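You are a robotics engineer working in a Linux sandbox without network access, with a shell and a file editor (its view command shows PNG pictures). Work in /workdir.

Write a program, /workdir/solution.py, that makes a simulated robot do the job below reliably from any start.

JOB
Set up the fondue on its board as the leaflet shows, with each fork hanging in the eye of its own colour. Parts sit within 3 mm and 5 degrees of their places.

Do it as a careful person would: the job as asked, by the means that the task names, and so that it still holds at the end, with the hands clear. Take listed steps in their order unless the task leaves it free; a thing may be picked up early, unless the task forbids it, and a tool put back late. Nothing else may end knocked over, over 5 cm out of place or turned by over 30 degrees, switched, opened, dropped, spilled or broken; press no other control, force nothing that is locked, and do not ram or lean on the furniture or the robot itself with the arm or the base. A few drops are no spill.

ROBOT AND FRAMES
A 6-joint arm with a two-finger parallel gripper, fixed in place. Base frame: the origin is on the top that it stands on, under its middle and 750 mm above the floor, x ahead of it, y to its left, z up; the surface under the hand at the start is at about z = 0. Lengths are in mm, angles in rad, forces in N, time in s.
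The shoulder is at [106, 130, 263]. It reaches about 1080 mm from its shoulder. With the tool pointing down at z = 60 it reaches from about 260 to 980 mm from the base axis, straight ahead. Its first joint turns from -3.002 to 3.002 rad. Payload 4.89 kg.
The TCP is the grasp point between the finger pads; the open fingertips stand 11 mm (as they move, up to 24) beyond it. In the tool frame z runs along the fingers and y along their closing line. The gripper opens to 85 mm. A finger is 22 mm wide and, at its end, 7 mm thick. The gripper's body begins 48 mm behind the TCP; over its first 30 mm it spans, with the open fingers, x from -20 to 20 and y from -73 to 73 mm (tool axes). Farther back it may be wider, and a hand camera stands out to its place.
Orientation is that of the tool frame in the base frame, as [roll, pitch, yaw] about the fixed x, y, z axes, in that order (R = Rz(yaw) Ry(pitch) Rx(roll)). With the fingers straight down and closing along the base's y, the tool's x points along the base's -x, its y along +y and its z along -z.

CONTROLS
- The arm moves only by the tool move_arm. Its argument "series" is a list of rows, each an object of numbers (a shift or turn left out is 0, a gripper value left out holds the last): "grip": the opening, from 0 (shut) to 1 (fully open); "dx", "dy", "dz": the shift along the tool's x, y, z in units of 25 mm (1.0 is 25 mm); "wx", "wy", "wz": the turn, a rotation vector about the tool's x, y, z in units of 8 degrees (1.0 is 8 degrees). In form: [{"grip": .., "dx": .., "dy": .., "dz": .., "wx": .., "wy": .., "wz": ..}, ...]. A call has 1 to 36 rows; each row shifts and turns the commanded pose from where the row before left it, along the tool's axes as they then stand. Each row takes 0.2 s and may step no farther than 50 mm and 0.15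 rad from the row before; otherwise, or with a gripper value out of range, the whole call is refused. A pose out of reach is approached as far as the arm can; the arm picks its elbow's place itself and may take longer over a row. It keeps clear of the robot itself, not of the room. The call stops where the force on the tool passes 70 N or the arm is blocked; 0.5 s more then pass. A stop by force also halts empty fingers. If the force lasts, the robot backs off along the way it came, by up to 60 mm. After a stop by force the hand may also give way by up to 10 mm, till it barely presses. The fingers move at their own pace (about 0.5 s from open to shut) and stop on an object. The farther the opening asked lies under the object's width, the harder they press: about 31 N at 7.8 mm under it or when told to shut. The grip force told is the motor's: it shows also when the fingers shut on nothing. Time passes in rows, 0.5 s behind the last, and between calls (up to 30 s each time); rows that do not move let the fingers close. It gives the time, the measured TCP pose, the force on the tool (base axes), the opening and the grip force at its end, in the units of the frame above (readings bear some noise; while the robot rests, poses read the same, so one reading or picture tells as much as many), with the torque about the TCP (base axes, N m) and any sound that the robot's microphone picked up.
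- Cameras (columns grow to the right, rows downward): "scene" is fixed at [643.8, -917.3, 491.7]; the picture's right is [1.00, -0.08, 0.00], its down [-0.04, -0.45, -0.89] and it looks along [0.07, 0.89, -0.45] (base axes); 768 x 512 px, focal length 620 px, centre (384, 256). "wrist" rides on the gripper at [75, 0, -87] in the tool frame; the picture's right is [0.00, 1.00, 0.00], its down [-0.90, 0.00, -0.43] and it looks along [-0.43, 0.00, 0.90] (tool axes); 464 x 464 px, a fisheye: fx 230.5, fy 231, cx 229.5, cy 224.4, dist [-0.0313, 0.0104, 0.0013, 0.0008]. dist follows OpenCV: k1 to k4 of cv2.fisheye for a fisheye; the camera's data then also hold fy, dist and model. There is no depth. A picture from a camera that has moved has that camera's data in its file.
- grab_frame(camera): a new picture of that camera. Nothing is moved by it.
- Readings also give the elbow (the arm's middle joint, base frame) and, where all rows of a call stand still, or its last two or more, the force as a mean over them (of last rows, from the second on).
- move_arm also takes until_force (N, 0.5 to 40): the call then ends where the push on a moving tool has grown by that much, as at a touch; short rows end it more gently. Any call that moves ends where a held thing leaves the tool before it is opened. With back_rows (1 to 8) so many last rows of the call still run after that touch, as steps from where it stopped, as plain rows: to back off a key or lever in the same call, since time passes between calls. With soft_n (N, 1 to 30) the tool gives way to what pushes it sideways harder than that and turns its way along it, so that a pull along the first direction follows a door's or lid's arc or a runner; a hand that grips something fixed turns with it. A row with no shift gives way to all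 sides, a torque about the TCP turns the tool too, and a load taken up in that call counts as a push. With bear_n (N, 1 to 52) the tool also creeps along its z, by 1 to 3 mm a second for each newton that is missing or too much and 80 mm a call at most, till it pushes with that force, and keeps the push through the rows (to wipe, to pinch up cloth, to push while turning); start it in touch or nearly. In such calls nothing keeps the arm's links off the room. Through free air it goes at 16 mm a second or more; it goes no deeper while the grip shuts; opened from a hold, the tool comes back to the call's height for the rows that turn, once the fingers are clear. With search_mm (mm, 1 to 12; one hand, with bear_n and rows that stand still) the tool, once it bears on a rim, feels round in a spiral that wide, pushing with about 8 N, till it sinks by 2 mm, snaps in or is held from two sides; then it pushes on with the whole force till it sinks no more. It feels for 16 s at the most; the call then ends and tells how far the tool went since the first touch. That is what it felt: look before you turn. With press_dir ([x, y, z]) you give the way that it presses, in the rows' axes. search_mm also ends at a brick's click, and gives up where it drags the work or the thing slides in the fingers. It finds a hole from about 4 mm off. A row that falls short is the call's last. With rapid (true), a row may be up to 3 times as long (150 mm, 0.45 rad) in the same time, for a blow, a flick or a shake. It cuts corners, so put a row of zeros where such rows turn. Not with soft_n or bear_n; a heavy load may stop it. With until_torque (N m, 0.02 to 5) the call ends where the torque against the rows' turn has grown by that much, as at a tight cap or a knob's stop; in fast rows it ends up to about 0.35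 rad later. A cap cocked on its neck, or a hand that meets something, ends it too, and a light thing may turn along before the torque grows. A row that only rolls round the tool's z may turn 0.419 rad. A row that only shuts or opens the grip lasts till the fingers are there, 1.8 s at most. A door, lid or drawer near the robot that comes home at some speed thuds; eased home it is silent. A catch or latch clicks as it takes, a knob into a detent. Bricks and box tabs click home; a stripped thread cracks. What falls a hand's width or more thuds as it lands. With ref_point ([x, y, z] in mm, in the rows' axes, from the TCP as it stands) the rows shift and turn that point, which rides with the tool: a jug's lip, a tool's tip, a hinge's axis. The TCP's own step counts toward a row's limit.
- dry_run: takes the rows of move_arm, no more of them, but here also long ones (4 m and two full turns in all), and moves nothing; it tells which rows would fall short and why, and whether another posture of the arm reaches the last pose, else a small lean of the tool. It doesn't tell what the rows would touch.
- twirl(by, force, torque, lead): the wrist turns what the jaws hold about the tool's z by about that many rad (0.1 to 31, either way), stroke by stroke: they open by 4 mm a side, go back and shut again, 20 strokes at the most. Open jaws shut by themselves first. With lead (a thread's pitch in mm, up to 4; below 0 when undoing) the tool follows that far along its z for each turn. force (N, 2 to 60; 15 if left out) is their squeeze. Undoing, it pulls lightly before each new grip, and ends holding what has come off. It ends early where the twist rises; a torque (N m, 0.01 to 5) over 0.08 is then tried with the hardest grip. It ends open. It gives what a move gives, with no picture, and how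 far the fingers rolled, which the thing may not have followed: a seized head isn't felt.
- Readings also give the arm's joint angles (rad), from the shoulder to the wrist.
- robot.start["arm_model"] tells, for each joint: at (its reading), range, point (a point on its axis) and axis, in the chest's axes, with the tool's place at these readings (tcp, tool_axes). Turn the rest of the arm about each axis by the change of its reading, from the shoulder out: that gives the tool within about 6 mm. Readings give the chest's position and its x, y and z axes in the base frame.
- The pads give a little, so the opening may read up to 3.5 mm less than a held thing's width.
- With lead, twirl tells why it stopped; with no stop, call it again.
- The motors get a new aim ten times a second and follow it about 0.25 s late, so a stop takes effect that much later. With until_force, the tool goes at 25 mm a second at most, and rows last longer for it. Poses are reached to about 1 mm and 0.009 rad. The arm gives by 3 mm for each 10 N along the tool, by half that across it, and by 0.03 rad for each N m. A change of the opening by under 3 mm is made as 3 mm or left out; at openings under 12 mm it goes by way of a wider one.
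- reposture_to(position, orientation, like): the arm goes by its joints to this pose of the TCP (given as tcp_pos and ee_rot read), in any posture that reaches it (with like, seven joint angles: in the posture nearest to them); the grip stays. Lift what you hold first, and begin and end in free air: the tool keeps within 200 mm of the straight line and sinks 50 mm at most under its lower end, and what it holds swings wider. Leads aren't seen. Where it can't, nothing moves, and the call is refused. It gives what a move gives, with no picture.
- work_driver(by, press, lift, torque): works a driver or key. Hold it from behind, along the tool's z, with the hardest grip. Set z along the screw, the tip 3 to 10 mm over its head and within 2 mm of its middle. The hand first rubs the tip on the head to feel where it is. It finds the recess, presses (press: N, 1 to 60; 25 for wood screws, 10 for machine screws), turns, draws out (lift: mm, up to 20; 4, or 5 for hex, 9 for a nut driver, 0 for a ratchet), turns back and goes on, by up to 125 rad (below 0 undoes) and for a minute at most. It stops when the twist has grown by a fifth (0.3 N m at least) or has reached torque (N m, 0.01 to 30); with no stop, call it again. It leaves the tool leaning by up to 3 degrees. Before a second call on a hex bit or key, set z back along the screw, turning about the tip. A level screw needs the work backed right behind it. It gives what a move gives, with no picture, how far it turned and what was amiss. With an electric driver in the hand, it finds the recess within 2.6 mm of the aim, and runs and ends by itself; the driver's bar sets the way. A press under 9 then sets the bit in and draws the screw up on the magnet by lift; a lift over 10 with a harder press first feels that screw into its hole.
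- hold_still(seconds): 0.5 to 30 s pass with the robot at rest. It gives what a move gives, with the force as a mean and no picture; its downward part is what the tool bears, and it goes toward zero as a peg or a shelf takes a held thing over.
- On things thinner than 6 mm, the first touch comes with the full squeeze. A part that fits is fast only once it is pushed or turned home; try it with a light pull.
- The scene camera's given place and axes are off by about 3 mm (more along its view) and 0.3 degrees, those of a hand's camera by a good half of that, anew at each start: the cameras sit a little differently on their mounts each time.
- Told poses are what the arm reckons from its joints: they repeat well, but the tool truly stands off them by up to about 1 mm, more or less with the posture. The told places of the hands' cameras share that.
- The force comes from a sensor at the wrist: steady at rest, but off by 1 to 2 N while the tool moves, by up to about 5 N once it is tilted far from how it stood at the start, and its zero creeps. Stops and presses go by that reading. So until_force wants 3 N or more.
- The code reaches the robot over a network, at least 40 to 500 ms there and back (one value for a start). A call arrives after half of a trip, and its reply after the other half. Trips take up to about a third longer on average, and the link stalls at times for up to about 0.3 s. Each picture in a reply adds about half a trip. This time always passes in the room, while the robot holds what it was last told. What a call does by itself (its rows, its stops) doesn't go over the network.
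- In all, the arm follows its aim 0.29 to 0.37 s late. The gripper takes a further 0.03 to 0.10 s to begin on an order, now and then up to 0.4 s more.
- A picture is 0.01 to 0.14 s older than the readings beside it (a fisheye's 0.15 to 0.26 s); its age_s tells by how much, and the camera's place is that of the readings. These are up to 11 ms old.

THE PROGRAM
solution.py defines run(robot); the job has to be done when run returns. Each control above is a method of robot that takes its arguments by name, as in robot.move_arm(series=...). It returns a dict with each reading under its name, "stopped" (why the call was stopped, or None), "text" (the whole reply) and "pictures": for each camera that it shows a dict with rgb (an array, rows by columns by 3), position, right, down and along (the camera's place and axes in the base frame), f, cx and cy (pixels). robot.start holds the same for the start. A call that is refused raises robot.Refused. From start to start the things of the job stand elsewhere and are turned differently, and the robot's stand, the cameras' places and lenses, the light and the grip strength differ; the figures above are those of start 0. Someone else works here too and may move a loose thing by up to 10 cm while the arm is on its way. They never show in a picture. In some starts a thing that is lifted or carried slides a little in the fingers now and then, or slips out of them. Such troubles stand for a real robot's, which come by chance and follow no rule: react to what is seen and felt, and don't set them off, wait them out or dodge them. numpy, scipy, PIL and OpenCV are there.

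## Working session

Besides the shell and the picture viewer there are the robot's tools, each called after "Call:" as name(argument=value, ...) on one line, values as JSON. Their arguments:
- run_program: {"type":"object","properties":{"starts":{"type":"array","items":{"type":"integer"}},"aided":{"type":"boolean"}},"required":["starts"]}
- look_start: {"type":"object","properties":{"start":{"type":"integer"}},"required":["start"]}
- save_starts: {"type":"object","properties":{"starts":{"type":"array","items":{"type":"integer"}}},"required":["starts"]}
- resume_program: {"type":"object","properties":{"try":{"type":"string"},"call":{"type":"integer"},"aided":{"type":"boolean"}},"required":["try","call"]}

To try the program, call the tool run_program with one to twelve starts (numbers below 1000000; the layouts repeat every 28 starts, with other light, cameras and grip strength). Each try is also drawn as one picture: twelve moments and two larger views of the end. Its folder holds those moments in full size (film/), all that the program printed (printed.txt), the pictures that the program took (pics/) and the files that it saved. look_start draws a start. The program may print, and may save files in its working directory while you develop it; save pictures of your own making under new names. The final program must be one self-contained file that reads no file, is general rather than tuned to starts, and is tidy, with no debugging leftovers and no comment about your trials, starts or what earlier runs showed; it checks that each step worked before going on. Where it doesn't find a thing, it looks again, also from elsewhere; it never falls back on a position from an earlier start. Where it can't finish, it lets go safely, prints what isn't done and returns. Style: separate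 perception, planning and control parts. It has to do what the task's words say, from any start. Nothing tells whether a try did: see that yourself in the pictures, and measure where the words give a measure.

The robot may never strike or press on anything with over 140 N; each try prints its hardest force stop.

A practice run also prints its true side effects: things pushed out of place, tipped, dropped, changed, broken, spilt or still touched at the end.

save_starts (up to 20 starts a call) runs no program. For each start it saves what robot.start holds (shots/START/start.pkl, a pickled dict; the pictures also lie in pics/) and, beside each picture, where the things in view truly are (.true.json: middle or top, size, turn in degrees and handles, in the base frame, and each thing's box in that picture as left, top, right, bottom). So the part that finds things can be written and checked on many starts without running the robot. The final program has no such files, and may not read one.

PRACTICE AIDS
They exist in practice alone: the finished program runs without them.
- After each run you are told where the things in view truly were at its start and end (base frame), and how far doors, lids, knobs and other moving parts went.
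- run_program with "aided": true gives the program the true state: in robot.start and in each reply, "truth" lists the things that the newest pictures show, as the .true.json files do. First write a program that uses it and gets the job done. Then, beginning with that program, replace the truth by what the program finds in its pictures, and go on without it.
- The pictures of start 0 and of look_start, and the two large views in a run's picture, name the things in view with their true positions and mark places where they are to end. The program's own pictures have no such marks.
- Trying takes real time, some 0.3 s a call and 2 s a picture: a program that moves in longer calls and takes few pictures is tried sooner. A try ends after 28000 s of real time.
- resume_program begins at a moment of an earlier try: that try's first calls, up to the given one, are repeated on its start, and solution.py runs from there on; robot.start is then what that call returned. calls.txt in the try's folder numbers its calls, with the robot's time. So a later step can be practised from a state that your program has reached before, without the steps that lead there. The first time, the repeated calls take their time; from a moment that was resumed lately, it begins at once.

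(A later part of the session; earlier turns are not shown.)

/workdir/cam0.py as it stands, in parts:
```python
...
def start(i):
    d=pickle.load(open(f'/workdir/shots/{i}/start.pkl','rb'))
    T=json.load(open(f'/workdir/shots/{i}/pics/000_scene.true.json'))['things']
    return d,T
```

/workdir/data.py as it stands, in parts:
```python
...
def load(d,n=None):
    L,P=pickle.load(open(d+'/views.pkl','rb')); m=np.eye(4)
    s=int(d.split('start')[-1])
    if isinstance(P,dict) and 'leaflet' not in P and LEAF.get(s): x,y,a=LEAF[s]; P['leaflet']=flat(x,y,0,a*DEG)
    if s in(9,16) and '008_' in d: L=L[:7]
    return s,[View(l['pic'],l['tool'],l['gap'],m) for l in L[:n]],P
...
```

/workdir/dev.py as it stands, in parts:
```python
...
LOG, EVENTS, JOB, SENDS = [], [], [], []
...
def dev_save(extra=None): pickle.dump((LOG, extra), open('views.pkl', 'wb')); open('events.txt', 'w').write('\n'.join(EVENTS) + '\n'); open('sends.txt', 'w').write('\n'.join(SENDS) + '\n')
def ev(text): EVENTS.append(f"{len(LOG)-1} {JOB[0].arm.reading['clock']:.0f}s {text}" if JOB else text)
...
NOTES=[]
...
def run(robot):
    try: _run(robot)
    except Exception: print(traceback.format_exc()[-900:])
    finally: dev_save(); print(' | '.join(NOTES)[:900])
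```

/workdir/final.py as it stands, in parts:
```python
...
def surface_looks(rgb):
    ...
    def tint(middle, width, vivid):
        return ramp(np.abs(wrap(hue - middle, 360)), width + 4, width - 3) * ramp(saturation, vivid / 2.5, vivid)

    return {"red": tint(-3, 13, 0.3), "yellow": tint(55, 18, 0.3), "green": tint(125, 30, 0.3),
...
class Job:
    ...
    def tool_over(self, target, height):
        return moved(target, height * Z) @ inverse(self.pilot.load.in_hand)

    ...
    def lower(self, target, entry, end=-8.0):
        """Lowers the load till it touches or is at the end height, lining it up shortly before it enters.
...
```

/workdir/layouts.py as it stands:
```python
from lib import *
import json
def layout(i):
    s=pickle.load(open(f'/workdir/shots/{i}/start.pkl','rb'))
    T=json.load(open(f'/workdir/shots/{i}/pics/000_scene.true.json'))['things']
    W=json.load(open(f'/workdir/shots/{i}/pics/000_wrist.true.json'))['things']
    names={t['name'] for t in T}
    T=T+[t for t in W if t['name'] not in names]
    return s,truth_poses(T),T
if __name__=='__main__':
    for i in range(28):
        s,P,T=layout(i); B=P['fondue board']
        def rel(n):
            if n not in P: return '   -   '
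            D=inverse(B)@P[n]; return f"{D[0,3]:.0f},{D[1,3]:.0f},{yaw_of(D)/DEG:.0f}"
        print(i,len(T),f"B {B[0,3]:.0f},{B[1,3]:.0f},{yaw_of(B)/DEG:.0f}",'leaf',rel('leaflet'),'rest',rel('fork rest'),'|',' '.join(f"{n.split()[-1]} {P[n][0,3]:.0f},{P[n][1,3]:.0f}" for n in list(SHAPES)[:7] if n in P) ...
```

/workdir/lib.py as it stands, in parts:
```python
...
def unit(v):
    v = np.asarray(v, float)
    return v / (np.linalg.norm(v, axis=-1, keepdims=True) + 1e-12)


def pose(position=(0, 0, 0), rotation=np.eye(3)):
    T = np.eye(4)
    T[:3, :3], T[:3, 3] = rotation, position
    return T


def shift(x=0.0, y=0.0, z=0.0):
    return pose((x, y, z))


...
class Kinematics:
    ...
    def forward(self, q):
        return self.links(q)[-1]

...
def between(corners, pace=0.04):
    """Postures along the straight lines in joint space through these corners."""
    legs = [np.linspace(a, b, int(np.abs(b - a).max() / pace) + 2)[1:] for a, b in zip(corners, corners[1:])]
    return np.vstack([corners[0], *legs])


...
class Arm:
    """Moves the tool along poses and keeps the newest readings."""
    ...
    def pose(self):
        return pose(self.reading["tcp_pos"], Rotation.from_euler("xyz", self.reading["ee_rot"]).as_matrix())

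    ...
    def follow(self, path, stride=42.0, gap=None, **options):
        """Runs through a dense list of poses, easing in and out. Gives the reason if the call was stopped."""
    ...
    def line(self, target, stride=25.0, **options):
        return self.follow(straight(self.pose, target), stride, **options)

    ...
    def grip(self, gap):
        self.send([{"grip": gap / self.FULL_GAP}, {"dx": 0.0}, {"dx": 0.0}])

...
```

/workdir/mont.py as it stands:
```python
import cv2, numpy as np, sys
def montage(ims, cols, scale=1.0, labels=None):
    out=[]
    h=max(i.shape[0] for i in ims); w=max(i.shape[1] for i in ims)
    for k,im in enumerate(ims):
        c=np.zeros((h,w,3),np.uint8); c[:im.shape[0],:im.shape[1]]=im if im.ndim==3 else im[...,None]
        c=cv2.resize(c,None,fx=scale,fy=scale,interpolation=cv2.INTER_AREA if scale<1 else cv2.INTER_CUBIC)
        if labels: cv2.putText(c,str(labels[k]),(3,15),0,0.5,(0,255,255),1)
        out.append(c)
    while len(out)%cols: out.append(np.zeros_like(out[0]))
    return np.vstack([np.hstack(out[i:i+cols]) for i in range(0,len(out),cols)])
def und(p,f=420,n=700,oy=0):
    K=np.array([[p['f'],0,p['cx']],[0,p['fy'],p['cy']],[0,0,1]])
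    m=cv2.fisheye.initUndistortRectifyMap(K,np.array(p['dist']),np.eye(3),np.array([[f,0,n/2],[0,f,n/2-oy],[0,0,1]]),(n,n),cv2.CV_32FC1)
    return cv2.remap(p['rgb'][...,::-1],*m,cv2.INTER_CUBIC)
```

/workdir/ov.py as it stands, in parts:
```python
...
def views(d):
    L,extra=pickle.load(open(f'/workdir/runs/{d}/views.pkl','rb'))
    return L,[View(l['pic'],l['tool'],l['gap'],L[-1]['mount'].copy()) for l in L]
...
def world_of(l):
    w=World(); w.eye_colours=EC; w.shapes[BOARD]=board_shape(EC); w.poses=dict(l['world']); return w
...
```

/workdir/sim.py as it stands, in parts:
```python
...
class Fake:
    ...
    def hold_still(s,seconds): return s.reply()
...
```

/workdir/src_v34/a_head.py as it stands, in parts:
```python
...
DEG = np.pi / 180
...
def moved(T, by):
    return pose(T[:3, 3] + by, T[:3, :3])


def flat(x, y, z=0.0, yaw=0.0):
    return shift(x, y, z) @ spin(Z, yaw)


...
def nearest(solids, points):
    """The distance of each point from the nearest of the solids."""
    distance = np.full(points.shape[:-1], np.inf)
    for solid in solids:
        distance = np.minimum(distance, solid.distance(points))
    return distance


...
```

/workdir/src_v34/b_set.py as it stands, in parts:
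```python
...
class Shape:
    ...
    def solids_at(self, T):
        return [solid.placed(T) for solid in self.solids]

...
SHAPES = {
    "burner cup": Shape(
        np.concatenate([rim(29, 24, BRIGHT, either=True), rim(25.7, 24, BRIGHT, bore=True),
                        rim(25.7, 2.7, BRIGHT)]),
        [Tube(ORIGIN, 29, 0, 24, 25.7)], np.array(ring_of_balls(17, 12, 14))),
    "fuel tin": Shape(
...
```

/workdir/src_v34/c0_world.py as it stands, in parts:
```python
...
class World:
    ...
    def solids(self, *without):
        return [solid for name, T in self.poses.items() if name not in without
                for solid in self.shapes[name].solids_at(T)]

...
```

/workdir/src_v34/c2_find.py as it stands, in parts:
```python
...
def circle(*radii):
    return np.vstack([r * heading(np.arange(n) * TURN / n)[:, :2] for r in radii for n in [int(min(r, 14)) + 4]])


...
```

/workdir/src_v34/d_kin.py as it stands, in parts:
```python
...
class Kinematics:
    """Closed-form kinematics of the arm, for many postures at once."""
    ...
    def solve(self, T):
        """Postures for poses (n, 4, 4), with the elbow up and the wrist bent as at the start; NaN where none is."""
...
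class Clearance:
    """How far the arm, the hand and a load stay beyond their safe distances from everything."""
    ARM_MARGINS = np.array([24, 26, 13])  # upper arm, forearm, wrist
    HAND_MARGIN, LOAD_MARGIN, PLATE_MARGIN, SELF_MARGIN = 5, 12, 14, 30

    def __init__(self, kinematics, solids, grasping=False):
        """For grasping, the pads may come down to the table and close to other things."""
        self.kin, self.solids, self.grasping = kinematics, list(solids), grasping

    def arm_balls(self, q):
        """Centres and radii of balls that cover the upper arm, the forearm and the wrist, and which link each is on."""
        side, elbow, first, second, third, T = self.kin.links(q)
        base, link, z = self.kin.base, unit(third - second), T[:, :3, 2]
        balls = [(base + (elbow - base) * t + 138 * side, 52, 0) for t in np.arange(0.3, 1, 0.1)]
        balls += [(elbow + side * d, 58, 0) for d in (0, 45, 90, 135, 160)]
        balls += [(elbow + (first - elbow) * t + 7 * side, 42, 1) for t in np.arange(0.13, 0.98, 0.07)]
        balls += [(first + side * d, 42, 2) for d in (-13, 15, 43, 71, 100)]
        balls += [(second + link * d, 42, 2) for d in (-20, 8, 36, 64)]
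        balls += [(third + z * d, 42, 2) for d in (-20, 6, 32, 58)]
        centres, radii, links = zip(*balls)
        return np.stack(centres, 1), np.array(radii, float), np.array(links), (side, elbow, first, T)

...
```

```bash
cd /workdir && grep -h "blocked" runs/034*/sends.txt | cut -c1-330; echo; grep -c "forearm" runs/0[2-3]*/sends.txt 2>/dev/null | grep -v ':0'; python3 - <<'E'
from ov import *
import glob
L,_=pickle.load(open('runs/034_start2018/views.pkl','rb'))
st=pickle.load(open(sorted(glob.glob('shots/*/start.pkl'))[0],'rb'))
kin=Kinematics(st)
l=L[116]; w=world_of(l)
for nm,T in (('as run',moved(l['tool'],np.array([546.1,-213.1,161.7])-l['tool'][:3,3])),('planned',moved(L[115]['tool'],-138*Z))):
    q=kin.solve(T); C=Clearance(kin,w.solids('yellow fork'))
    arm,r,links,_=C.arm_balls(q)
    for n in ('pot lid','fondue pot'):
        d=nearest(w.shapes[n].solids_at(w.poses[n]),arm)[0]-r; k=d.argmin()
        print(nm,n,'gap',d[k].round(1),'ball',k,'link',links[k],arm[0,k].round(),'q',q.round(2))
    print('spare',C(q,14))
E
```

```text
116 1260.7 n23 p[ 546.1 -213.1  161.7] off[0.5 0.9 7.9] 0.7 f[-3.9  2.   3.5] t[0.07, 0.13, 0.03] gap 14.0 41.4 stopped in row 23: the arm was blocked (forearm on something outside); the commanded pose is now the measured one
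56 586.0 n23 p[ 651.8 -205.   171.2] off[-1.   0.2 14.3] 0.4 f[2.7 0.3 0.3] t[0.06, -0.21, 0.21] gap 14.1 37.2 stopped in row 23: the arm was blocked (forearm on something outside); the commanded pose is now the measured one

runs/034_start2018/sends.txt:1
runs/034_start2019/sends.txt:1
as run pot lid gap 15.1 ball 25 link 2 [ 396. -122.  227.] q [[-0.31  0.64  2.24  3.5   2.46  0.82]]
as run fondue pot gap 18.7 ball 25 link 2 [ 396. -122.  227.] q [[-0.31  0.64  2.24  3.5   2.46  0.82]]
spare [-2.48]
planned pot lid gap 35.1 ball 25 link 2 [ 390. -131.  249.] q [[-0.34  0.57  2.25  3.39  2.38  0.84]]
planned fondue pot gap 38.6 ball 25 link 2 [ 390. -131.  249.] q [[-0.34  0.57  2.25  3.39  2.38  0.84]]
spare [-1.99]
```

```bash
cd /workdir && cat > g6.py <<'E'
from ov import *
import glob
st=pickle.load(open(sorted(glob.glob('shots/*/start.pkl'))[0],'rb'))
kin=Kinematics(st)
for run,i,p in (('034_start2018',116,(546.1,-213.1,161.7)),('034_start2019',56,(651.8,-205,171.2))):
    L,_=pickle.load(open(f'runs/{run}/views.pkl','rb')); l=L[i]; w=world_of(l)
    T=moved(l['tool'],np.array(p)-l['tool'][:3,3]); q=kin.solve(T); C=Clearance(kin,w.solids(l['held']))
    arm,r,links,(side,elbow,first,_)=C.arm_balls(q); side,first=side[0],first[0]
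    for n in w.poses:
        if n==l['held']: continue
        S=w.shapes[n].solids_at(w.poses[n])
        d=nearest(S,arm)[0]-r; k=d.argmin()
        if d[k]<45:
            print(run,n,'gap',d[k].round(1),'ball',k,arm[0,k].round(),w.poses[n][:3,3].round())
            out=np.cross(side,Z); a=np.arange(0,360,5)*DEG
            for D in (30,40,45,50,55,60,65):
                pts=np.array([first-side*D+R*(np.cos(t)*out+np.sin(t)*Z) for t in a for R in (0,20,30,39)])
                print('   D',D,nearest(S,pts).min().round(1))
    j=i-1
    while L[j]['held']==l['held']: j-=1
    print('planned z',L[j+1]['tool'][:3,2].round(2),'as run',l['tool'][:3,2].round(2))
    for k in (i,i+1): print([(x['name'],x['centre']) for x in L[k]['truth'] if x['name'] in('pot lid','fondue pot','iron stand')])
E
python3 g6.py; ls runs/034_start2018/film | head -20
```

```text
034_start2018 pot lid gap 15.1 ball 25 [ 396. -122.  227.] [ 373. -204.  163.]
   D 30 16.3
   D 40 16.3
   D 45 16.3
   D 50 16.3
   D 55 16.3
   D 60 16.3
   D 65 16.3
034_start2018 fondue pot gap 18.7 ball 25 [ 396. -122.  227.] [ 373. -204.   97.]
   D 30 19.8
   D 40 21.0
   D 45 23.2
   D 50 26.0
   D 55 29.3
   D 60 32.5
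   D 65 35.6
planned z [ 0.11 -0.81 -0.58] as run [ 0.11 -0.85 -0.51]
[('iron stand', [373.0, -203.0, 61.0]), ('fondue pot', [369.0, -234.0, 133.0]), ('pot lid', [372.0, -204.0, 182.0])]
[('iron stand', [372.0, -204.0, 61.0]), ('fondue pot', [368.0, -234.0, 133.0]), ('pot lid', [370.0, -205.0, 182.0])]
034_start2019 pot lid gap 29.5 ball 26 [ 444. -133.  260.] [ 492. -154.  162.]
   D 30 47.8
   D 40 48.8
   D 45 49.0
   D 50 49.5
   D 55 50.3
   D 60 51.4
   D 65 52.7
planned z [ 0.37 -0.61 -0.7 ] as run [ 0.4  -0.65 -0.65]
[('iron stand', [492.0, -155.0, 61.0]), ('fondue pot', [490.0, -185.0, 133.0]), ('pot lid', [492.0, -154.0, 182.0])]
[('iron stand', [492.0, -155.0, 61.0]), ('fondue pot', [490.0, -185.0, 133.0]), ('pot lid', [493.0, -155.0, 182.0])]
00_0s.png
01_40s.png
02_98s.png
03_158s.png
04_234s.png
05_366s.png
06_505s.png
07_777s.png
08_908s.png
09_1065s.png
10_1311s.png
11_1499s.png
```

View /workdir/runs/034_start2019/film.png

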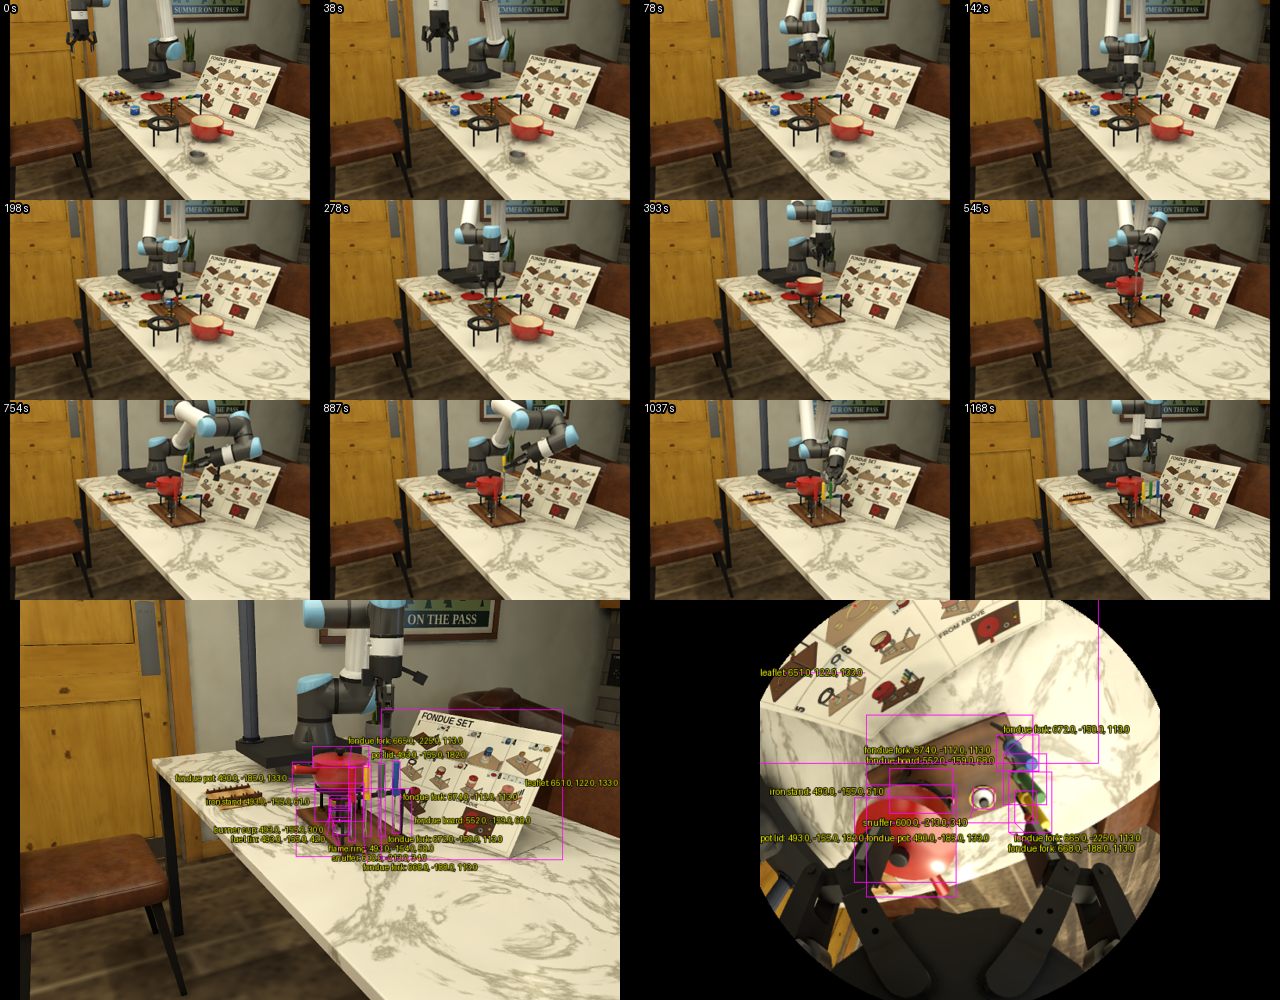

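```bash
cd /workdir && grep -n -i -E "block|forearm" runs/034_start2019/calls.txt runs/034_start2018/calls.txt | cut -c1-260; awk '$0 ~ /58[0-9]\./' runs/034_start2019/calls.txt | cut -c1-160;  awk '$0 ~ /126[0-3]\./' runs/034_start2018/calls.txt | cut -c1-160; head -5 runs/034_start2019/calls.txt | cut -c1-200; cat ov.py | head -40
```

```text
326 586.0 s move_arm
327 587.3 s hold_still
328 589.0 s move_arm
755 1260.7 s move_arm
756 1261.9 s hold_still
757 1263.5 s move_arm
1 2.2 s move_arm
2 2.5 s dry_run
3 8.0 s move_arm
4 9.2 s hold_still
5 9.5 s grab_frame
from lib import *
from mont import montage
EC=['red','yellow','green','blue']
def views(d):
    L,extra=pickle.load(open(f'/workdir/runs/{d}/views.pkl','rb'))
    return L,[View(l['pic'],l['tool'],l['gap'],L[-1]['mount'].copy()) for l in L]
def overlay(v,items,centre=None,half=110,scale=3):
    """items: (shape,T,others)"""
    tr=[Trace(v,*it) for it in items]
    if centre is None: c=(tr[0].pixels.max(0)+tr[0].pixels.min(0))/2 if len(tr[0]) else np.array([230,230])
    else: c=v.project(np.array(centre,float))
    x0,y0=np.clip(c-half,0,464-2*half).astype(int)
    im=cv2.resize(np.ascontiguousarray(v.rgb[y0:y0+2*half,x0:x0+2*half,::-1]).astype(np.uint8),None,fx=scale,fy=scale,interpolation=cv2.INTER_CUBIC)
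    for t,col in zip(tr,[(255,0,255),(255,255,0),(0,255,0),(0,0,255)]*4):
        for p in t.pixels:
            q=(p-(x0,y0)+0.5)*scale-0.5; cv2.circle(im,(int(q[0]*16),int(q[1]*16)),16,col,-1,cv2.LINE_AA,4)
    return im
def world_of(l):
    w=World(); w.eye_colours=EC; w.shapes[BOARD]=board_shape(EC); w.poses=dict(l['world']); return w
if __name__=='__main__':
    import sys
    L,V=views(sys.argv[1]); ims=[]; lab=[]
    half=int(sys.argv[2]); scale=500/(2*half)
    for a in sys.argv[3:]:
        i=int(a.split(':')[0]); nxt=L[min(i+1,len(L)-1)]; w=world_of(nxt); l=L[i]
        n=[k for k in w.poses if a.split(':')[1] in k][0] if ':' in a else l['held']
        T=l['tool']@nxt['in_hand'] if l['held']==n and nxt['held']==n else w.poses[n]
        w.poses[n]=T
        ims.append(overlay(V[i],[(w.shapes[n],T,w.solids(n)),(w.shapes[BOARD],w.poses[BOARD],w.solids(BOARD))],half=half,scale=scale)); lab.append(a)
    cv2.imwrite('v/a.png',montage(ims,3,1.0,lab))
```

```bash
cd /workdir && sed -e '/^def run(robot):/,$d' final.py > solution.py && cat >> solution.py <<'E'
import pickle
def run(robot):
    r=robot.grab_frame(camera='scene'); p=r['pictures']['scene']
    h=robot.hold_still(seconds=0.5)
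    print(robot.start['text'][:600]); print(h['joint angles'],h['tcp_pos'],h['ee_rot'],h['elbow'])
    pickle.dump((p,{k:v for k,v in h.items() if k!='pictures'}),open('scene.pkl','wb'))
E
python3 - <<'E'
import pickle,glob
st=pickle.load(open(sorted(glob.glob('/workdir/shots/*/start.pkl'))[0],'rb'))
import pprint; pprint.pprint(st['arm_model'],width=200)
E
```

```text
{'at': [-0.33632, 0.2159, 0.0, 1.65213, 1.86872, 1.57132, -0.33667],
 'axis': [[0.0, 0.0, 1.0], [0.33, 0.944, 0.0], [0.0, 0.0, 0.0], [0.33, 0.944, 0.0], [-0.33, -0.944, 0.0], [-0.944, 0.33, -0.0007], [0.0005, -0.0006, -1.0]],
 'point': [[60.0, 0.0, 0.0], [105.5, 130.3, 0.0], [105.5, 130.3, 0.0], [148.3, -23.5, 415.2], [502.1, -147.2, 300.3], [544.0, -27.3, 300.3], [638.5, -60.3, 200.4]],
 'range': [[-2.96706, 2.96706], [-1.65806, 1.95477], [0.0, 0.0], [0.03491, 2.86234], [-1.15192, 4.76475], [-2.96706, 2.96706], [-3.05433, 3.05433]],
 'slides': [False, False, False, False, False, False, False],
 'tcp': [638.5, -60.4, 58.4],
 'tool_axes': [[-1.0, -0.0004, -0.0005], [-0.0004, 1.0, -0.0006], [0.0005, -0.0006, -1.0]]}
```

Call:
resume_program(try="034_start2019", call=326, aided=true)

```text
start 2019: the program ran to its end; ended at 588 s after 2 calls; force stops 0; side effects: fondue fork red is still touched; picture: runs/035_start2019/film.png
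truly, at the start (base frame, mm): fondue board middle [552.0, -159.0, 68.0], turned -5.0 degrees; burner cup middle [961.0, -313.0, 12.0], turned -127.0 degrees; fuel tin middle [453.0, -335.0, 20.0], turned -137.0 degrees; flame ring middle [595.0, -348.0, 8.0], turned -13.0 degrees; snuffer middle [329.0, -335.0, 16.0], turned -5.0 degrees; iron stand middle [778.0, -351.0, 43.0], turned 82.0 degrees; fondue pot middle [854.0, -162.0, 36.0], turned 102.0 degrees; pot lid middle [248.0, -133.0, 20.0], turned 26.0 degrees; fondue fork middle [184.0, -384.0, 20.0], turned -91.0 degrees; fondue fork middle [184.0, -348.0, 20.0], turned -91.0 degrees; fondue fork middle [185.0, -312.0, 20.0], turned -91.0 degrees; fondue fork middle [185.0, -276.0, 20.0], turned -91.0 degrees; fork rest middle [182.0, -330.0, 12.0], turned 179.0 degrees
truly, at the end (base frame, mm): fondue board middle [552.0, -159.0, 68.0], turned -5.0 degrees; burner cup middle [493.0, -155.0, 30.0], turned -139.0 degrees; fuel tin middle [493.0, -155.0, 42.0], turned -118.0 degrees; flame ring middle [493.0, -154.0, 58.0], turned 1.0 degrees; snuffer middle [600.0, -213.0, 34.0], turned 35.0 degrees; iron stand middle [492.0, -155.0, 61.0], turned 115.0 degrees; fondue pot middle [490.0, -185.0, 133.0], turned -4.0 degrees; pot lid middle [493.0, -155.0, 182.0], turned 32.0 degrees; fondue fork middle [184.0, -384.0, 20.0], turned -91.0 degrees; fondue fork middle [667.0, -227.0, 119.0], turned 10.0 degrees; fondue fork middle [185.0, -312.0, 20.0], turned -91.0 degrees; fondue fork middle [185.0, -276.0, 20.0], turned -91.0 degrees; leaflet middle [651.0, 122.0, 133.0], turned 9.0 degrees
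clock: 586.0
tcp_pos: [651.9, -205.1, 171.0]
ee_rot: [3.138, 0.862, 2.124]
contact_force: [2.7, 0.3, 0.3]
wrist_torque: [0.06, -0.21, 0.21]
finger_gap: 14.1
finger_force: 36.6
joint angles: [-0.372, 0.597, 0.0, 2.107, 3.454, 2.042, 0.454]
elbow: [285.0, -80.0, 615.0]
joints allow a turn about the tool's z of: [2.618, -3.491]
the forearm leant on something, up to 79 N
chest position: [0.1, -0.1, 263.1]
chest axes: [[1.0, 0.0, -0.0001], [0.0, 1.0, 0.0], [0.0001, 0.0, 1.0]]
hardest press of base, trunk or arm so far: 78 N
stops so far: 1
stopped in row 23: the arm was blocked (forearm on somethin
[-0.372, 0.595, 0.0, 2.107, 3.451, 2.04, 0.456] [651.8, -204.8, 170.8] [3.138, 0.859, 2.126] [284.2, -80.1, 615.0]
```

```bash
cd /workdir && cat > g7.py <<'E'
from ov import *
import glob,sys
p,h=pickle.load(open(sys.argv[1]+'/scene.pkl','rb'))
print([k for k in h])
st=pickle.load(open(sorted(glob.glob('shots/*/start.pkl'))[0],'rb')); kin=Kinematics(st)
q=np.delete(np.array(h['joint angles']),2)[None]
arm,r,links,(side,elbow,first,T)=Clearance(kin,[]).arm_balls(q)
R=np.array([p['right'],p['down'],p['along']]); c=(arm[0]-p['position'])@R.T
uv=c[:,:2]/c[:,2:]*p['f']+(p['cx'],p['cy']); rr=r*p['f']/c[:,2]
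x0,y0=(uv[26]-(130,130)).astype(int); x0=max(x0,0); y0=max(y0,0); S=4
a=cv2.resize(np.ascontiguousarray(p['rgb'][y0:y0+230,x0:x0+260,::-1]),None,fx=S,fy=S,interpolation=cv2.INTER_CUBIC); b=a.copy()
for u,k in zip(uv,rr): cv2.circle(b,tuple(((u-(x0,y0)+.5)*S).astype(int)),int(k*S),(0,255,0),1)
cv2.imwrite('v/a.png',np.hstack([a,b])); print(first,elbow,side)
E
python3 g7.py runs/035_start2019; grep -l -i "leant" runs/*/printed.txt runs/*/calls.txt
```

```text
['stopped', 'text', 'clock', 'tcp_pos', 'ee_rot', 'contact_force', 'mean force', 'wrist_torque', 'finger_gap', 'finger_force', 'joint angles', 'elbow', 'chest position', 'chest axes', 'hardest press of base, trunk or arm so far', 'stops so far', 'truth']
[[ 437.49 -147.34  260.09]] [[282.07 -86.7  614.84]] [[0.36 0.93 0.  ]]
runs/035_start2019/printed.txt
```

View /workdir/v/a.png

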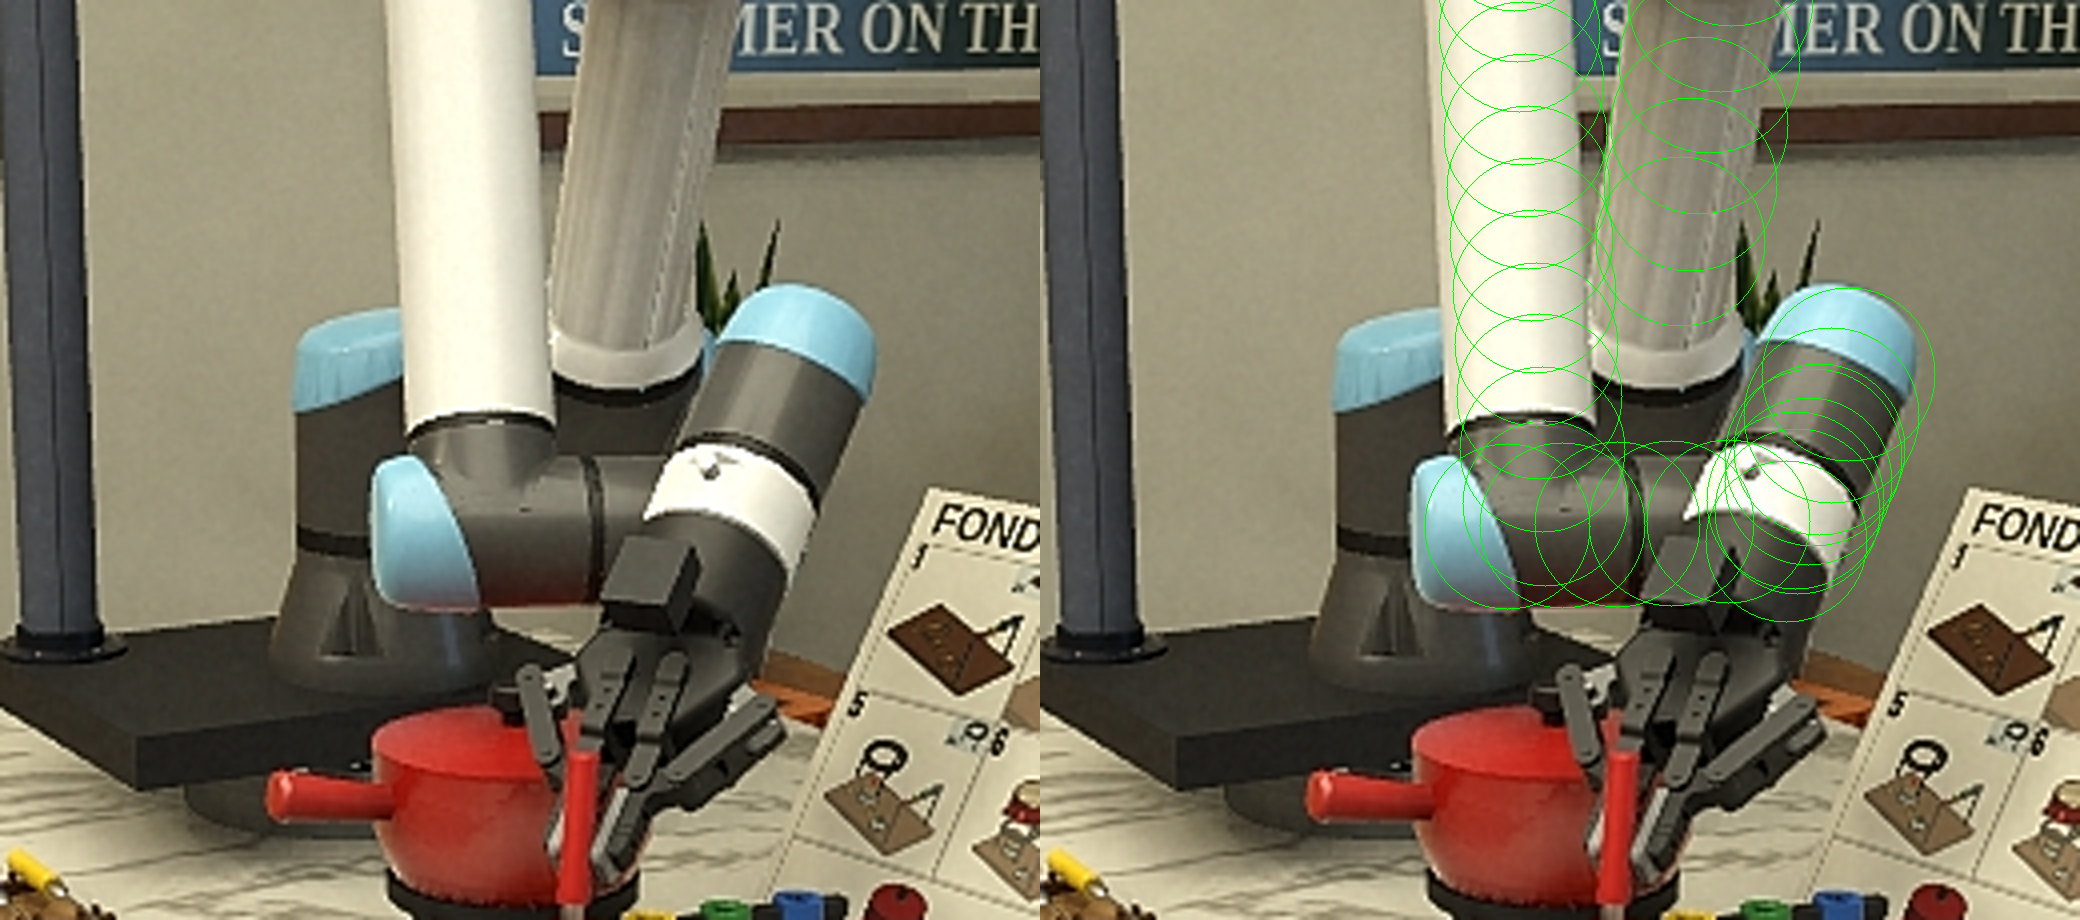

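```bash
cd /workdir && cp lib.py solution.py && cat >> solution.py <<'E'

def run(robot):
    st=pickle.load(open('/workdir/start_model.pkl','rb')) if False else robot.start
    arm=Arm(robot); kin=Kinematics(MODEL)
    arm.grip(24); arm.line(arm.pose@shift(z=-30),5); arm.line(moved(arm.pose,90*Z),10)
    knob=np.array([493,-155,200.5]); out=[]
    def posture(first,pitch):
        d=first-kin.base; a,b=np.hypot(*d[:2]),d[2]
        q3=np.arccos((a*a+b*b-kin.upper**2-kin.fore**2)/(2*kin.upper*kin.fore))
        q2=np.arctan2(a,b)-np.arctan2(kin.fore*np.sin(q3),kin.upper+kin.fore*np.cos(q3))
        return np.array([np.arctan2(d[1],d[0]),q2,q3,q2+q3-pitch,1.9,0.4])
    o=unit((knob-kin.base)*(1,1,0)); s=np.cross(Z,o)
    for do,ds in ((-30,-7),(-70,-7),(10,-7),(45,-7),(-20,-50),(-20,35),(-20,55)):
        p=knob+do*o+ds*s
        r=arm.follow(kin.forward(between([arm.joints,posture(p+110*Z,-1.2)])),25)
        r=r or arm.line(moved(arm.pose,-28*Z),3)
        for k in range(45):
            r=arm.line(moved(arm.pose,-1.5*Z),1.5)
            if r or 'leant' in arm.reading['text']: break
        first=kin.links(arm.joints)[2][0]
        print(do,ds,k,first.round(1),r,[l for l in arm.reading['text'].split('\n') if 'leant' in l])
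        out.append((arm.joints,[t for t in robot.grab_frame(camera='scene').get('truth',[]) if t['name']=='pot lid']))
        arm.line(moved(arm.pose,(knob[2]+110-first[2])*Z),8)
    pickle.dump(out,open('probe.pkl','wb'))
E
python3 - <<'E'
import pickle,glob
st=pickle.load(open(sorted(glob.glob('/workdir/shots/*/start.pkl'))[0],'rb'))
m={'arm_model':st['arm_model'],'chest position':[float(x) for x in st['chest position']]}
s=open('/workdir/solution.py').read().replace("    st=pickle.load(open('/workdir/start_model.pkl','rb')) if False else robot.start\n","")
open('/workdir/solution.py','w').write(s+'\nMODEL='+repr(m)+'\n')
E
tail -c 900 solution.py
```

```text
']=='pot lid']))
        arm.line(moved(arm.pose,(knob[2]+110-first[2])*Z),8)
    pickle.dump(out,open('probe.pkl','wb'))

MODEL={'arm_model': {'at': [-0.33632, 0.2159, 0.0, 1.65213, 1.86872, 1.57132, -0.33667], 'range': [[-2.96706, 2.96706], [-1.65806, 1.95477], [0.0, 0.0], [0.03491, 2.86234], [-1.15192, 4.76475], [-2.96706, 2.96706], [-3.05433, 3.05433]], 'point': [[60.0, 0.0, 0.0], [105.5, 130.3, 0.0], [105.5, 130.3, 0.0], [148.3, -23.5, 415.2], [502.1, -147.2, 300.3], [544.0, -27.3, 300.3], [638.5, -60.3, 200.4]], 'axis': [[0.0, 0.0, 1.0], [0.33, 0.944, 0.0], [0.0, 0.0, 0.0], [0.33, 0.944, 0.0], [-0.33, -0.944, 0.0], [-0.944, 0.33, -0.0007], [0.0005, -0.0006, -1.0]], 'slides': [False, False, False, False, False, False, False], 'tcp': [638.5, -60.4, 58.4], 'tool_axes': [[-1.0, -0.0004, -0.0005], [-0.0004, 1.0, -0.0006], [0.0005, -0.0006, -1.0]]}, 'chest position': [0.1, -0.1, 262.8]}
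```

Call:
resume_program(try="034_start2019", call=326, aided=true)

```text
start 2019: the program ran to its end; ended at 849 s after 167 calls; force stops 0; side effects: none; picture: runs/036_start2019/film.png
truly, at the start (base frame, mm): fondue board middle [552.0, -159.0, 68.0], turned -5.0 degrees; burner cup middle [961.0, -313.0, 12.0], turned -127.0 degrees; fuel tin middle [453.0, -335.0, 20.0], turned -137.0 degrees; flame ring middle [595.0, -348.0, 8.0], turned -13.0 degrees; snuffer middle [329.0, -335.0, 16.0], turned -5.0 degrees; iron stand middle [778.0, -351.0, 43.0], turned 82.0 degrees; fondue pot middle [854.0, -162.0, 36.0], turned 102.0 degrees; pot lid middle [248.0, -133.0, 20.0], turned 26.0 degrees; fondue fork middle [184.0, -384.0, 20.0], turned -91.0 degrees; fondue fork middle [184.0, -348.0, 20.0], turned -91.0 degrees; fondue fork middle [185.0, -312.0, 20.0], turned -91.0 degrees; fondue fork middle [185.0, -276.0, 20.0], turned -91.0 degrees; fork rest middle [182.0, -330.0, 12.0], turned 179.0 degrees
truly, at the end (base frame, mm): fondue board middle [552.0, -159.0, 68.0], turned -5.0 degrees; burner cup middle [493.0, -155.0, 30.0], turned -139.0 degrees; fuel tin middle [493.0, -155.0, 42.0], turned -118.0 degrees; flame ring middle [493.0, -154.0, 58.0], turned 1.0 degrees; snuffer middle [600.0, -213.0, 34.0], turned 35.0 degrees; iron stand middle [493.0, -155.0, 61.0], turned 115.0 degrees; fondue pot middle [490.0, -185.0, 133.0], turned -4.0 degrees; pot lid middle [493.0, -155.0, 182.0], turned 32.0 degrees; fondue fork middle [184.0, -384.0, 20.0], turned -91.0 degrees; fondue fork middle [665.0, -225.0, 113.0], turned 10.0 degrees; fondue fork middle [185.0, -312.0, 20.0], turned -91.0 degrees; fondue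 fork middle [185.0, -276.0, 20.0], turned -91.0 degrees; leaflet middle [651.0, 122.0, 133.0], turned 9.0 degrees
-30 -7 9 [ 463.8 -151.1  266.5] None ['the forearm leant on something, up to 5 N']
-70 -7 27 [ 422.7 -139.5  241.3] None ['the forearm leant on something, up to 19 N']
10 -7 9 [ 499.2 -165.9  267.7] None ['the forearm leant on something, up to 8 N']
45 -7 20 [ 533.3 -177.1  252.3] None ['the forearm leant on something, up to 6 N']
-20 -50 18 [ 456.  -195.8  256.1] None ['the forearm leant on something, up to 10 N']
-20 35 18 [ 487.3 -114.7  256.1] None ['the forearm leant on something, up to 17 N']
-20 55 28 [492.8 -97.8 242.3] None ['the forearm leant on something, up to 14 N']
```

```bash
cd /workdir && cat > g8.py <<'E'
from ov import *
import glob
from scipy.optimize import least_squares
st=pickle.load(open(sorted(glob.glob('shots/*/start.pkl'))[0],'rb')); kin=Kinematics(st)
P=[(q,flat(493,-155,162.5)) for q,_ in pickle.load(open('runs/036_start2019/probe.pkl','rb'))]
P.append((np.array([-0.372,0.597,2.107,3.454,2.042,0.454]),flat(493,-155,162.5)))
L,_=pickle.load(open('runs/034_start2018/views.pkl','rb')); l=L[116]
P.append((kin.solve(moved(l['tool'],np.array((546.1,-213.1,161.7))-l['tool'][:3,3]))[0],flat(371,-204.5,162.5)))
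def res(x):
    r=[]
    for q,T in P:
        side,elbow,first,*_=[a[0] for a in kin.links(q)]; d=unit(first-elbow)
        pts=first+x[2]*side+np.outer(np.linspace(-200,x[0],200),d)
        r.append(nearest(SHAPES['pot lid'].solids_at(T),pts).min()-x[1])
    return np.array(r)
s=least_squares(res,[10,60,7]); print('end beyond wrist, radius, side offset',s.x.round(1),'residuals',s.fun.round(1))
E
python3 g8.py; cat scen.py | head -50; ls layouts.py sim.py; sed -n 1,60p sim.py
```

```text
end beyond wrist, radius, side offset [11.9 57.7  7. ] residuals [-1.1  0.5 -0.4  0.1 -0.9 -1.7  1.9  3.1 -1.4]


def topple(job, name, tilt=90):
    global holds
    keep = holds
    if is_toppled(name, job.world.poses[name]):
        hs = [Hold(h.tool, h.width, h.play, h.cost, False, h.tip_up, tilted(name, tilt)) for h in keep(name, job.world.poses[name])]
    elif name == 'iron stand':
        hs = [Hold(h.tool, h.width, h.play, h.cost, False, h.tip_up, tilted(name, 67)) for h in righting_holds(name)]
    else:
        hs = [Hold(h.tool, h.width, h.play, 0, False, h.tip_up, tilted(name, tilt) @ spin(Z, s * 90 * DEG)) for h in keep(name, ORIGIN)[:8] for s in (-1, 1) if abs(h.tool[2, 2]) < 0.8]
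    holds = lambda n, T: hs
    try:
        tr = plan_parking(job.kin, job.world, name)
        if not tr: print('cannot topple', name); return
        t = job.take(tr); job.set_down([t.spot])
    finally: holds = keep
    job.clear_doubts()
    T = job.world.poses.get(name)
    print(name, len(LOG), 'lost' if T is None else f'{lean_of(T)/DEG:.0f}' + versus(name, T))
_assemble = Job.assemble
def scenario(self):
    self.persist(self.scout.survey)
    for name, tilt in SCENARIO:
        try: topple(self, name, tilt)
        except Trouble as t: print(name, t); self.recover()
    while len(self.world.seated) < 5: self.persist(self.advance)
SCENARIO = [('fuel tin', 90), ('snuffer', 90), ('iron stand', 67)]
Job.assemble = scenario
layouts.py
sim.py
from layouts import *
import lib, sys, time
LEAF=pickle.load(open('leaf.pkl','rb'))
class Fake:
    class Refused(Exception): pass
    def __init__(s,start):
        s.start=start; s.kin=Kinematics(start); s.T=pose(start['tcp_pos'],Rotation.from_euler('xyz',start['ee_rot']).as_matrix()); s.gap=85; s.width=0; s.clock=0
    def reply(s,stopped=None):
        q=s.kin.solve(s.T)[0]
        return {'tcp_pos':s.T[:3,3].copy(),'ee_rot':Rotation.from_matrix(s.T[:3,:3]).as_euler('xyz'),'joint angles':np.insert(q,2,0),'finger_gap':s.gap,'finger_force':0,'contact_force':np.zeros(3),'wrist_torque':[0,0,0],'stopped':stopped,'clock':s.clock}
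    def move_arm(s,series,**o):
        for w in series:
            T=s.T@step(np.array([w.get(k,0) for k in ('dx','dy','dz','wx','wy','wz')])*np.r_[[25]*3,[8*DEG]*3]); s.clock+=0.2
            if np.isnan(s.kin.solve(T)).any(): return s.reply()
            s.T=T
            if 'grip' in w: s.gap=w['grip']*85 or s.width
        return s.reply()
    def hold_still(s,seconds): return s.reply()
    def dry_run(s,series): return {}
def simulate(k,seed):
    rng=np.random.default_rng(seed*100+k); s,P,T=layout(k); w=truth_world(T)
    if k in LEAF: w.poses['leaflet']=flat(*LEAF[k][:2],0,LEAF[k][2]*DEG)
    if 'leaflet' not in w.poses or any(n not in w.poses for n in PARTS): return None
    w.outline_table(); JOB.clear(); EVENTS.clear(); NOTES.clear(); SENDS.clear()
    jit=flat(*rng.normal(0,1,2),0,0)
    w.poses={n:jit@T for n,T in w.poses.items()}
    r=Fake(s); job=Job(r); job.world.__dict__.update(w.__dict__); w=job.world; out=[]
    def shove(n):
        for _ in range(200):
            d=rng.uniform(55,98)*heading(rng.uniform(0,TURN)); T=moved(w.poses[n],d); b=w.shapes[n].balls
            if n==BOARD: b=np.array([(x,y,10,10) for x,y in lattice(range(-140,141,28),range(-80,81,20))])
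            c=carry(T,b[:,:3])
            if (nearest(w.solids(n)+ROBOT_PLATE,c)-b[:,3]).min()>10 and w.depth_on_table(c).min()>-15 and np.linalg.norm(T[:3,3]-r.kin.base)<1050:
                w.relocate(n,T); out.append(f'[{n} {d[0]:.0f},{d[1]:.0f}]'); return
    victim=rng.choice([BOARD,BOARD,*PARTS]) if seed else None
    dropped=[rng.choice(list(PARTS))] if seed>=10 else []
    if dropped: victim=None
    if victim==BOARD: shove(BOARD); victim=None
    sc=job.scout
    def search(n):
        T=w.poses[n]; room=w.whereabouts(n); w.doubts.add(n); place=T[:3,3]*(1,1,0)
        facing=wrap(yaw_of(T)+90*DEG-sc.bearing(place))/DEG if n=='leaflet' else 0
        v=sc.views_round(place+room.high/3*Z,room.radius+90,facing+np.array((35,-35)))
        if len(v)<2: out.append(f'views{len(v)}:{n}')
        w.doubts.discard(n); return True
    def inspect():
        v=sc.views_round(carry(w.poses[BOARD],(20,0,70)),330,(0,100,-100))
        if len(v)<2: out.append(f'inspect{len(v)}')
    sc.look=lambda:1; sc.search=search; sc.inspect=inspect; sc.survey=lambda:job.pilot.rise_to(340); sc.board_is_there=lambda v:True; sc.is_seated=lambda *a:True
    state={'v':victim}
    def aim(n,views):
        if n==state['v']:
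            state['v']=None; shove(n); w.doubts.add(n); raise Trouble('moved')
        w.doubts.discard(n)
    job.aim=aim
    ap=job.approach
    def approach(tr):
        t=ap(tr); r.width=t.hold.width
        if t.spot is not None or t.cost>4: out.append(t.name.split()[0 if t.name in FORKS else -1]+('>' if t.spot is not None else '')+f'{t.cost:.0f}')
        return t
```

```bash
cd /workdir && sed -n 60,100p sim.py; nproc; cat se.sh; head -c 1500 s1.txt
```

```text
        return t
    job.approach=approach
    def lower(target,entry): job.arm.line(job.tool_over(target,0),5); return 0.0
    job.lower=lower
    co=job.carry_over
    def carry_over(spot):
        n=job.pilot.load.name
        if n in dropped:
            dropped.clear(); a=w.poses[n][:3,3]; b=w.seat(n)[:3,3]; B=w.shapes[n].balls
            for _ in range(300):
                p=a+rng.uniform(0,1)**0.5*(b-a)+rng.normal(0,35,3); z=18.0*w.is_over_board(p,0.1)
                T=lying(p[0],p[1],z+7,rng.uniform(0,TURN)) if n in FORKS else flat(p[0],p[1],z,rng.uniform(0,TURN)); c=carry(T,B[:,:3])
                if (nearest(w.solids(n)+ROBOT_PLATE,c)-B[:,3]*0.8).min()>0 and w.depth_on_table(c).min()>-15:
                    out.append(f'[drop {n} {(inverse(w.poses[BOARD])@T)[:3,3].round()}]'); job.pilot.load=None; r.gap=15; job.arm.rest(); w.poses[n]=T; w.doubts.add(n); job.pilot.rise_to(250); raise Trouble('moved')
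        return co(spot)
    job.carry_over=carry_over
    ml=job.move_leaflet
    def move_leaflet(t): r.width=3; out.append('LEAF'); ml(t)
    job.move_leaflet=move_leaflet
    t=time.time()
    try: job.assemble(); res='ok'
    except Lost as e: res=f'FAIL {e}'
    return f"{k}/{seed} {res} {' '.join(out)} | {' | '.join(n[3:] for n in NOTES if 'moved' not in n)} {time.time()-t:.0f}s"
if __name__=='__main__':
    for a in sys.argv[1:]:
        k,seed=a.split('/')
        for kk in (range(28) if k=='a' else [int(k)]): print(simulate(kk,int(seed)),flush=True)
2
awk -v a=$2 -v b=$3 '$1>=a && $1<=b' runs/$1/sends.txt | sed 's/ t\[[^]]*\]//; s/  */ /g' | cut -c1-125; echo
10/10 FAIL there is no hold on the blue fork red>0 yellow>0 green>0 blue>0 [drop blue fork [52. 47. 25.]] | blue fork: there is no hold on the blue fork | blue fork: there is no hold on the blue fork | blue fork: there is no hold on the blue fork | blue fork: there is no hold on the blue fork | blue fork: there is no hold on the blue fork | blue fork: there is no hold on the blue fork 49s
14/10 FAIL there is no hold on the green fork red>0 yellow>1 green>0 [drop green fork [43. -9. 25.]] | green fork: there is no hold on the green fork | green fork: there is no hold on the green fork | green fork: there is no hold on the green fork | green fork: there is no hold on the green fork | green fork: there is no hold on the green fork | green fork: there is no hold on the green fork 76s
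19/10 ok LEAF LEAF [drop fondue pot [45. 66. 18.]] red>0 yellow>0 blue>1 |  55s
16/0 ok LEAF LEAF red>1 yellow>1 green>1 blue>1 |  28s
```

```bash
cd /workdir && python3 - <<'E'
p='src/d_kin.py'; s=open(p).read()
s=s.replace("for t in np.arange(0.13, 0.98, 0.07)]","for t in np.linspace(0.13, 1.03, 14)]")
s=s.replace("ARM_MARGINS = np.array([24, 26, 13])  # upper arm, forearm, wrist","ARM_MARGINS = np.array([24, 26, 13])  # upper arm, forearm, wrist; the links touch some way beyond their skins")
open(p,'w').write(s)
s=open('sim.py').read()
s=s.replace("def lower(target,entry): job.arm.line(job.tool_over(target,0),5); return 0.0\n    job.lower=lower","def lower(target,entry,end=0): job.arm.line(job.tool_over(target,0),5); return 0.0\n    job.lower=lower; job.hang=lambda t:lower(t,0)")
open('sim.py','w').write(s)
s=open('dev.py').read()
s=s.replace("    return r\nArm.send=dev_send","    lean=[l for l in self.reading.get('text','').split('\\n') if 'leant' in l]\n    if lean: ev('LEANT '+lean[0]); NOTES.append(f'{len(LOG)-1} LEANT {lean[0][:60]}')\n    return r\nArm.send=dev_send")
s=s.replace("finally: dev_save(); print(' | '.join(NOTES)[:900])","finally: dev_save(); print(' | '.join(NOTES)[:900], 'press', JOB[0].arm.reading.get('hardest press of base, trunk or arm so far'))")
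open('dev.py','w').write(s)
E
bash mk.sh; python3 lint.py; awk 'length>120' final.py | wc -l
export OMP_NUM_THREADS=1 OPENBLAS_NUM_THREADS=1
(timeout 560 python3 sim.py $(for k in $(seq 0 2 27); do echo $k/0; done) > s1.txt 2>&1 &) ; timeout 560 python3 sim.py $(for k in $(seq 1 2 27); do echo $k/0; done) > s2.txt 2>&1; sleep 15; cat s1.txt s2.txt | cut -c1-200
```

```text
unused run 2322
0
Traceback (most recent call last):
  File "/workdir/sim.py", line 86, in <module>
    for kk in (range(28) if k=='a' else [int(k)]): print(simulate(kk,int(seed)),flush=True)
                                                         ~~~~~~~~^^^^^^^^^^^^^^
  File "/workdir/sim.py", line 80, in simulate
    try: job.assemble(); res='ok'
         ~~~~~~~~~~~~^^
  File "/workdir/lib.py", line 2312, in assemble
    self.persist(self.advance)
    ~~~~~~~~~~~~^^^^^^^^^^^^^^
  File "/workdir/lib.py", line 2238, in persist
    return action()
  File "/workdir/lib.py", line 2295, in advance
    self.seat()
    ~~~~~~~~~^^
  File "/workdir/lib.py", line 2142, in seat
    self.scout.measure_load(view)
    ~~~~~~~~~~~~~~~~~~~~~~~^^^^^^
  File "/workdir/lib.py", line 1750, in measure_load
    fit = self.fit(load.name, [view], freedom=SWUNG, frame=flat(*view.tool[:3, 3]), reaches=(6, 4, 3, 2, 1.5, 1.5))
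                                                                 ^^^^^^^^^
AttributeError: 'int' object has no attribute 'tool'
Traceback (most recent call last):
  File "/workdir/sim.py", line 86, in <module>
    for kk in (range(28) if k=='a' else [int(k)]): print(simulate(kk,int(seed)),flush=True)
                                                         ~~~~~~~~^^^^^^^^^^^^^^
  File "/workdir/sim.py", line 80, in simulate
    try: job.assemble(); res='ok'
         ~~~~~~~~~~~~^^
  File "/workdir/lib.py", line 2312, in assemble
    self.persist(self.advance)
    ~~~~~~~~~~~~^^^^^^^^^^^^^^
  File "/workdir/lib.py", line 2238, in persist
    return action()
  File "/workdir/lib.py", line 2295, in advance
    self.seat()
    ~~~~~~~~~^^
  File "/workdir/lib.py", line 2142, in seat
    self.scout.measure_load(view)
    ~~~~~~~~~~~~~~~~~~~~~~~^^^^^^
  File "/workdir/lib.py", line 1750, in measure_load
    fit = self.fit(load.name, [view], freedom=SWUNG, frame=flat(*view.tool[:3, 3]), reaches=(6, 4, 3, 2, 1.5, 1.5))
                                                                 ^^^^^^^^^
AttributeError: 'int' object has no attribute 'tool'
```

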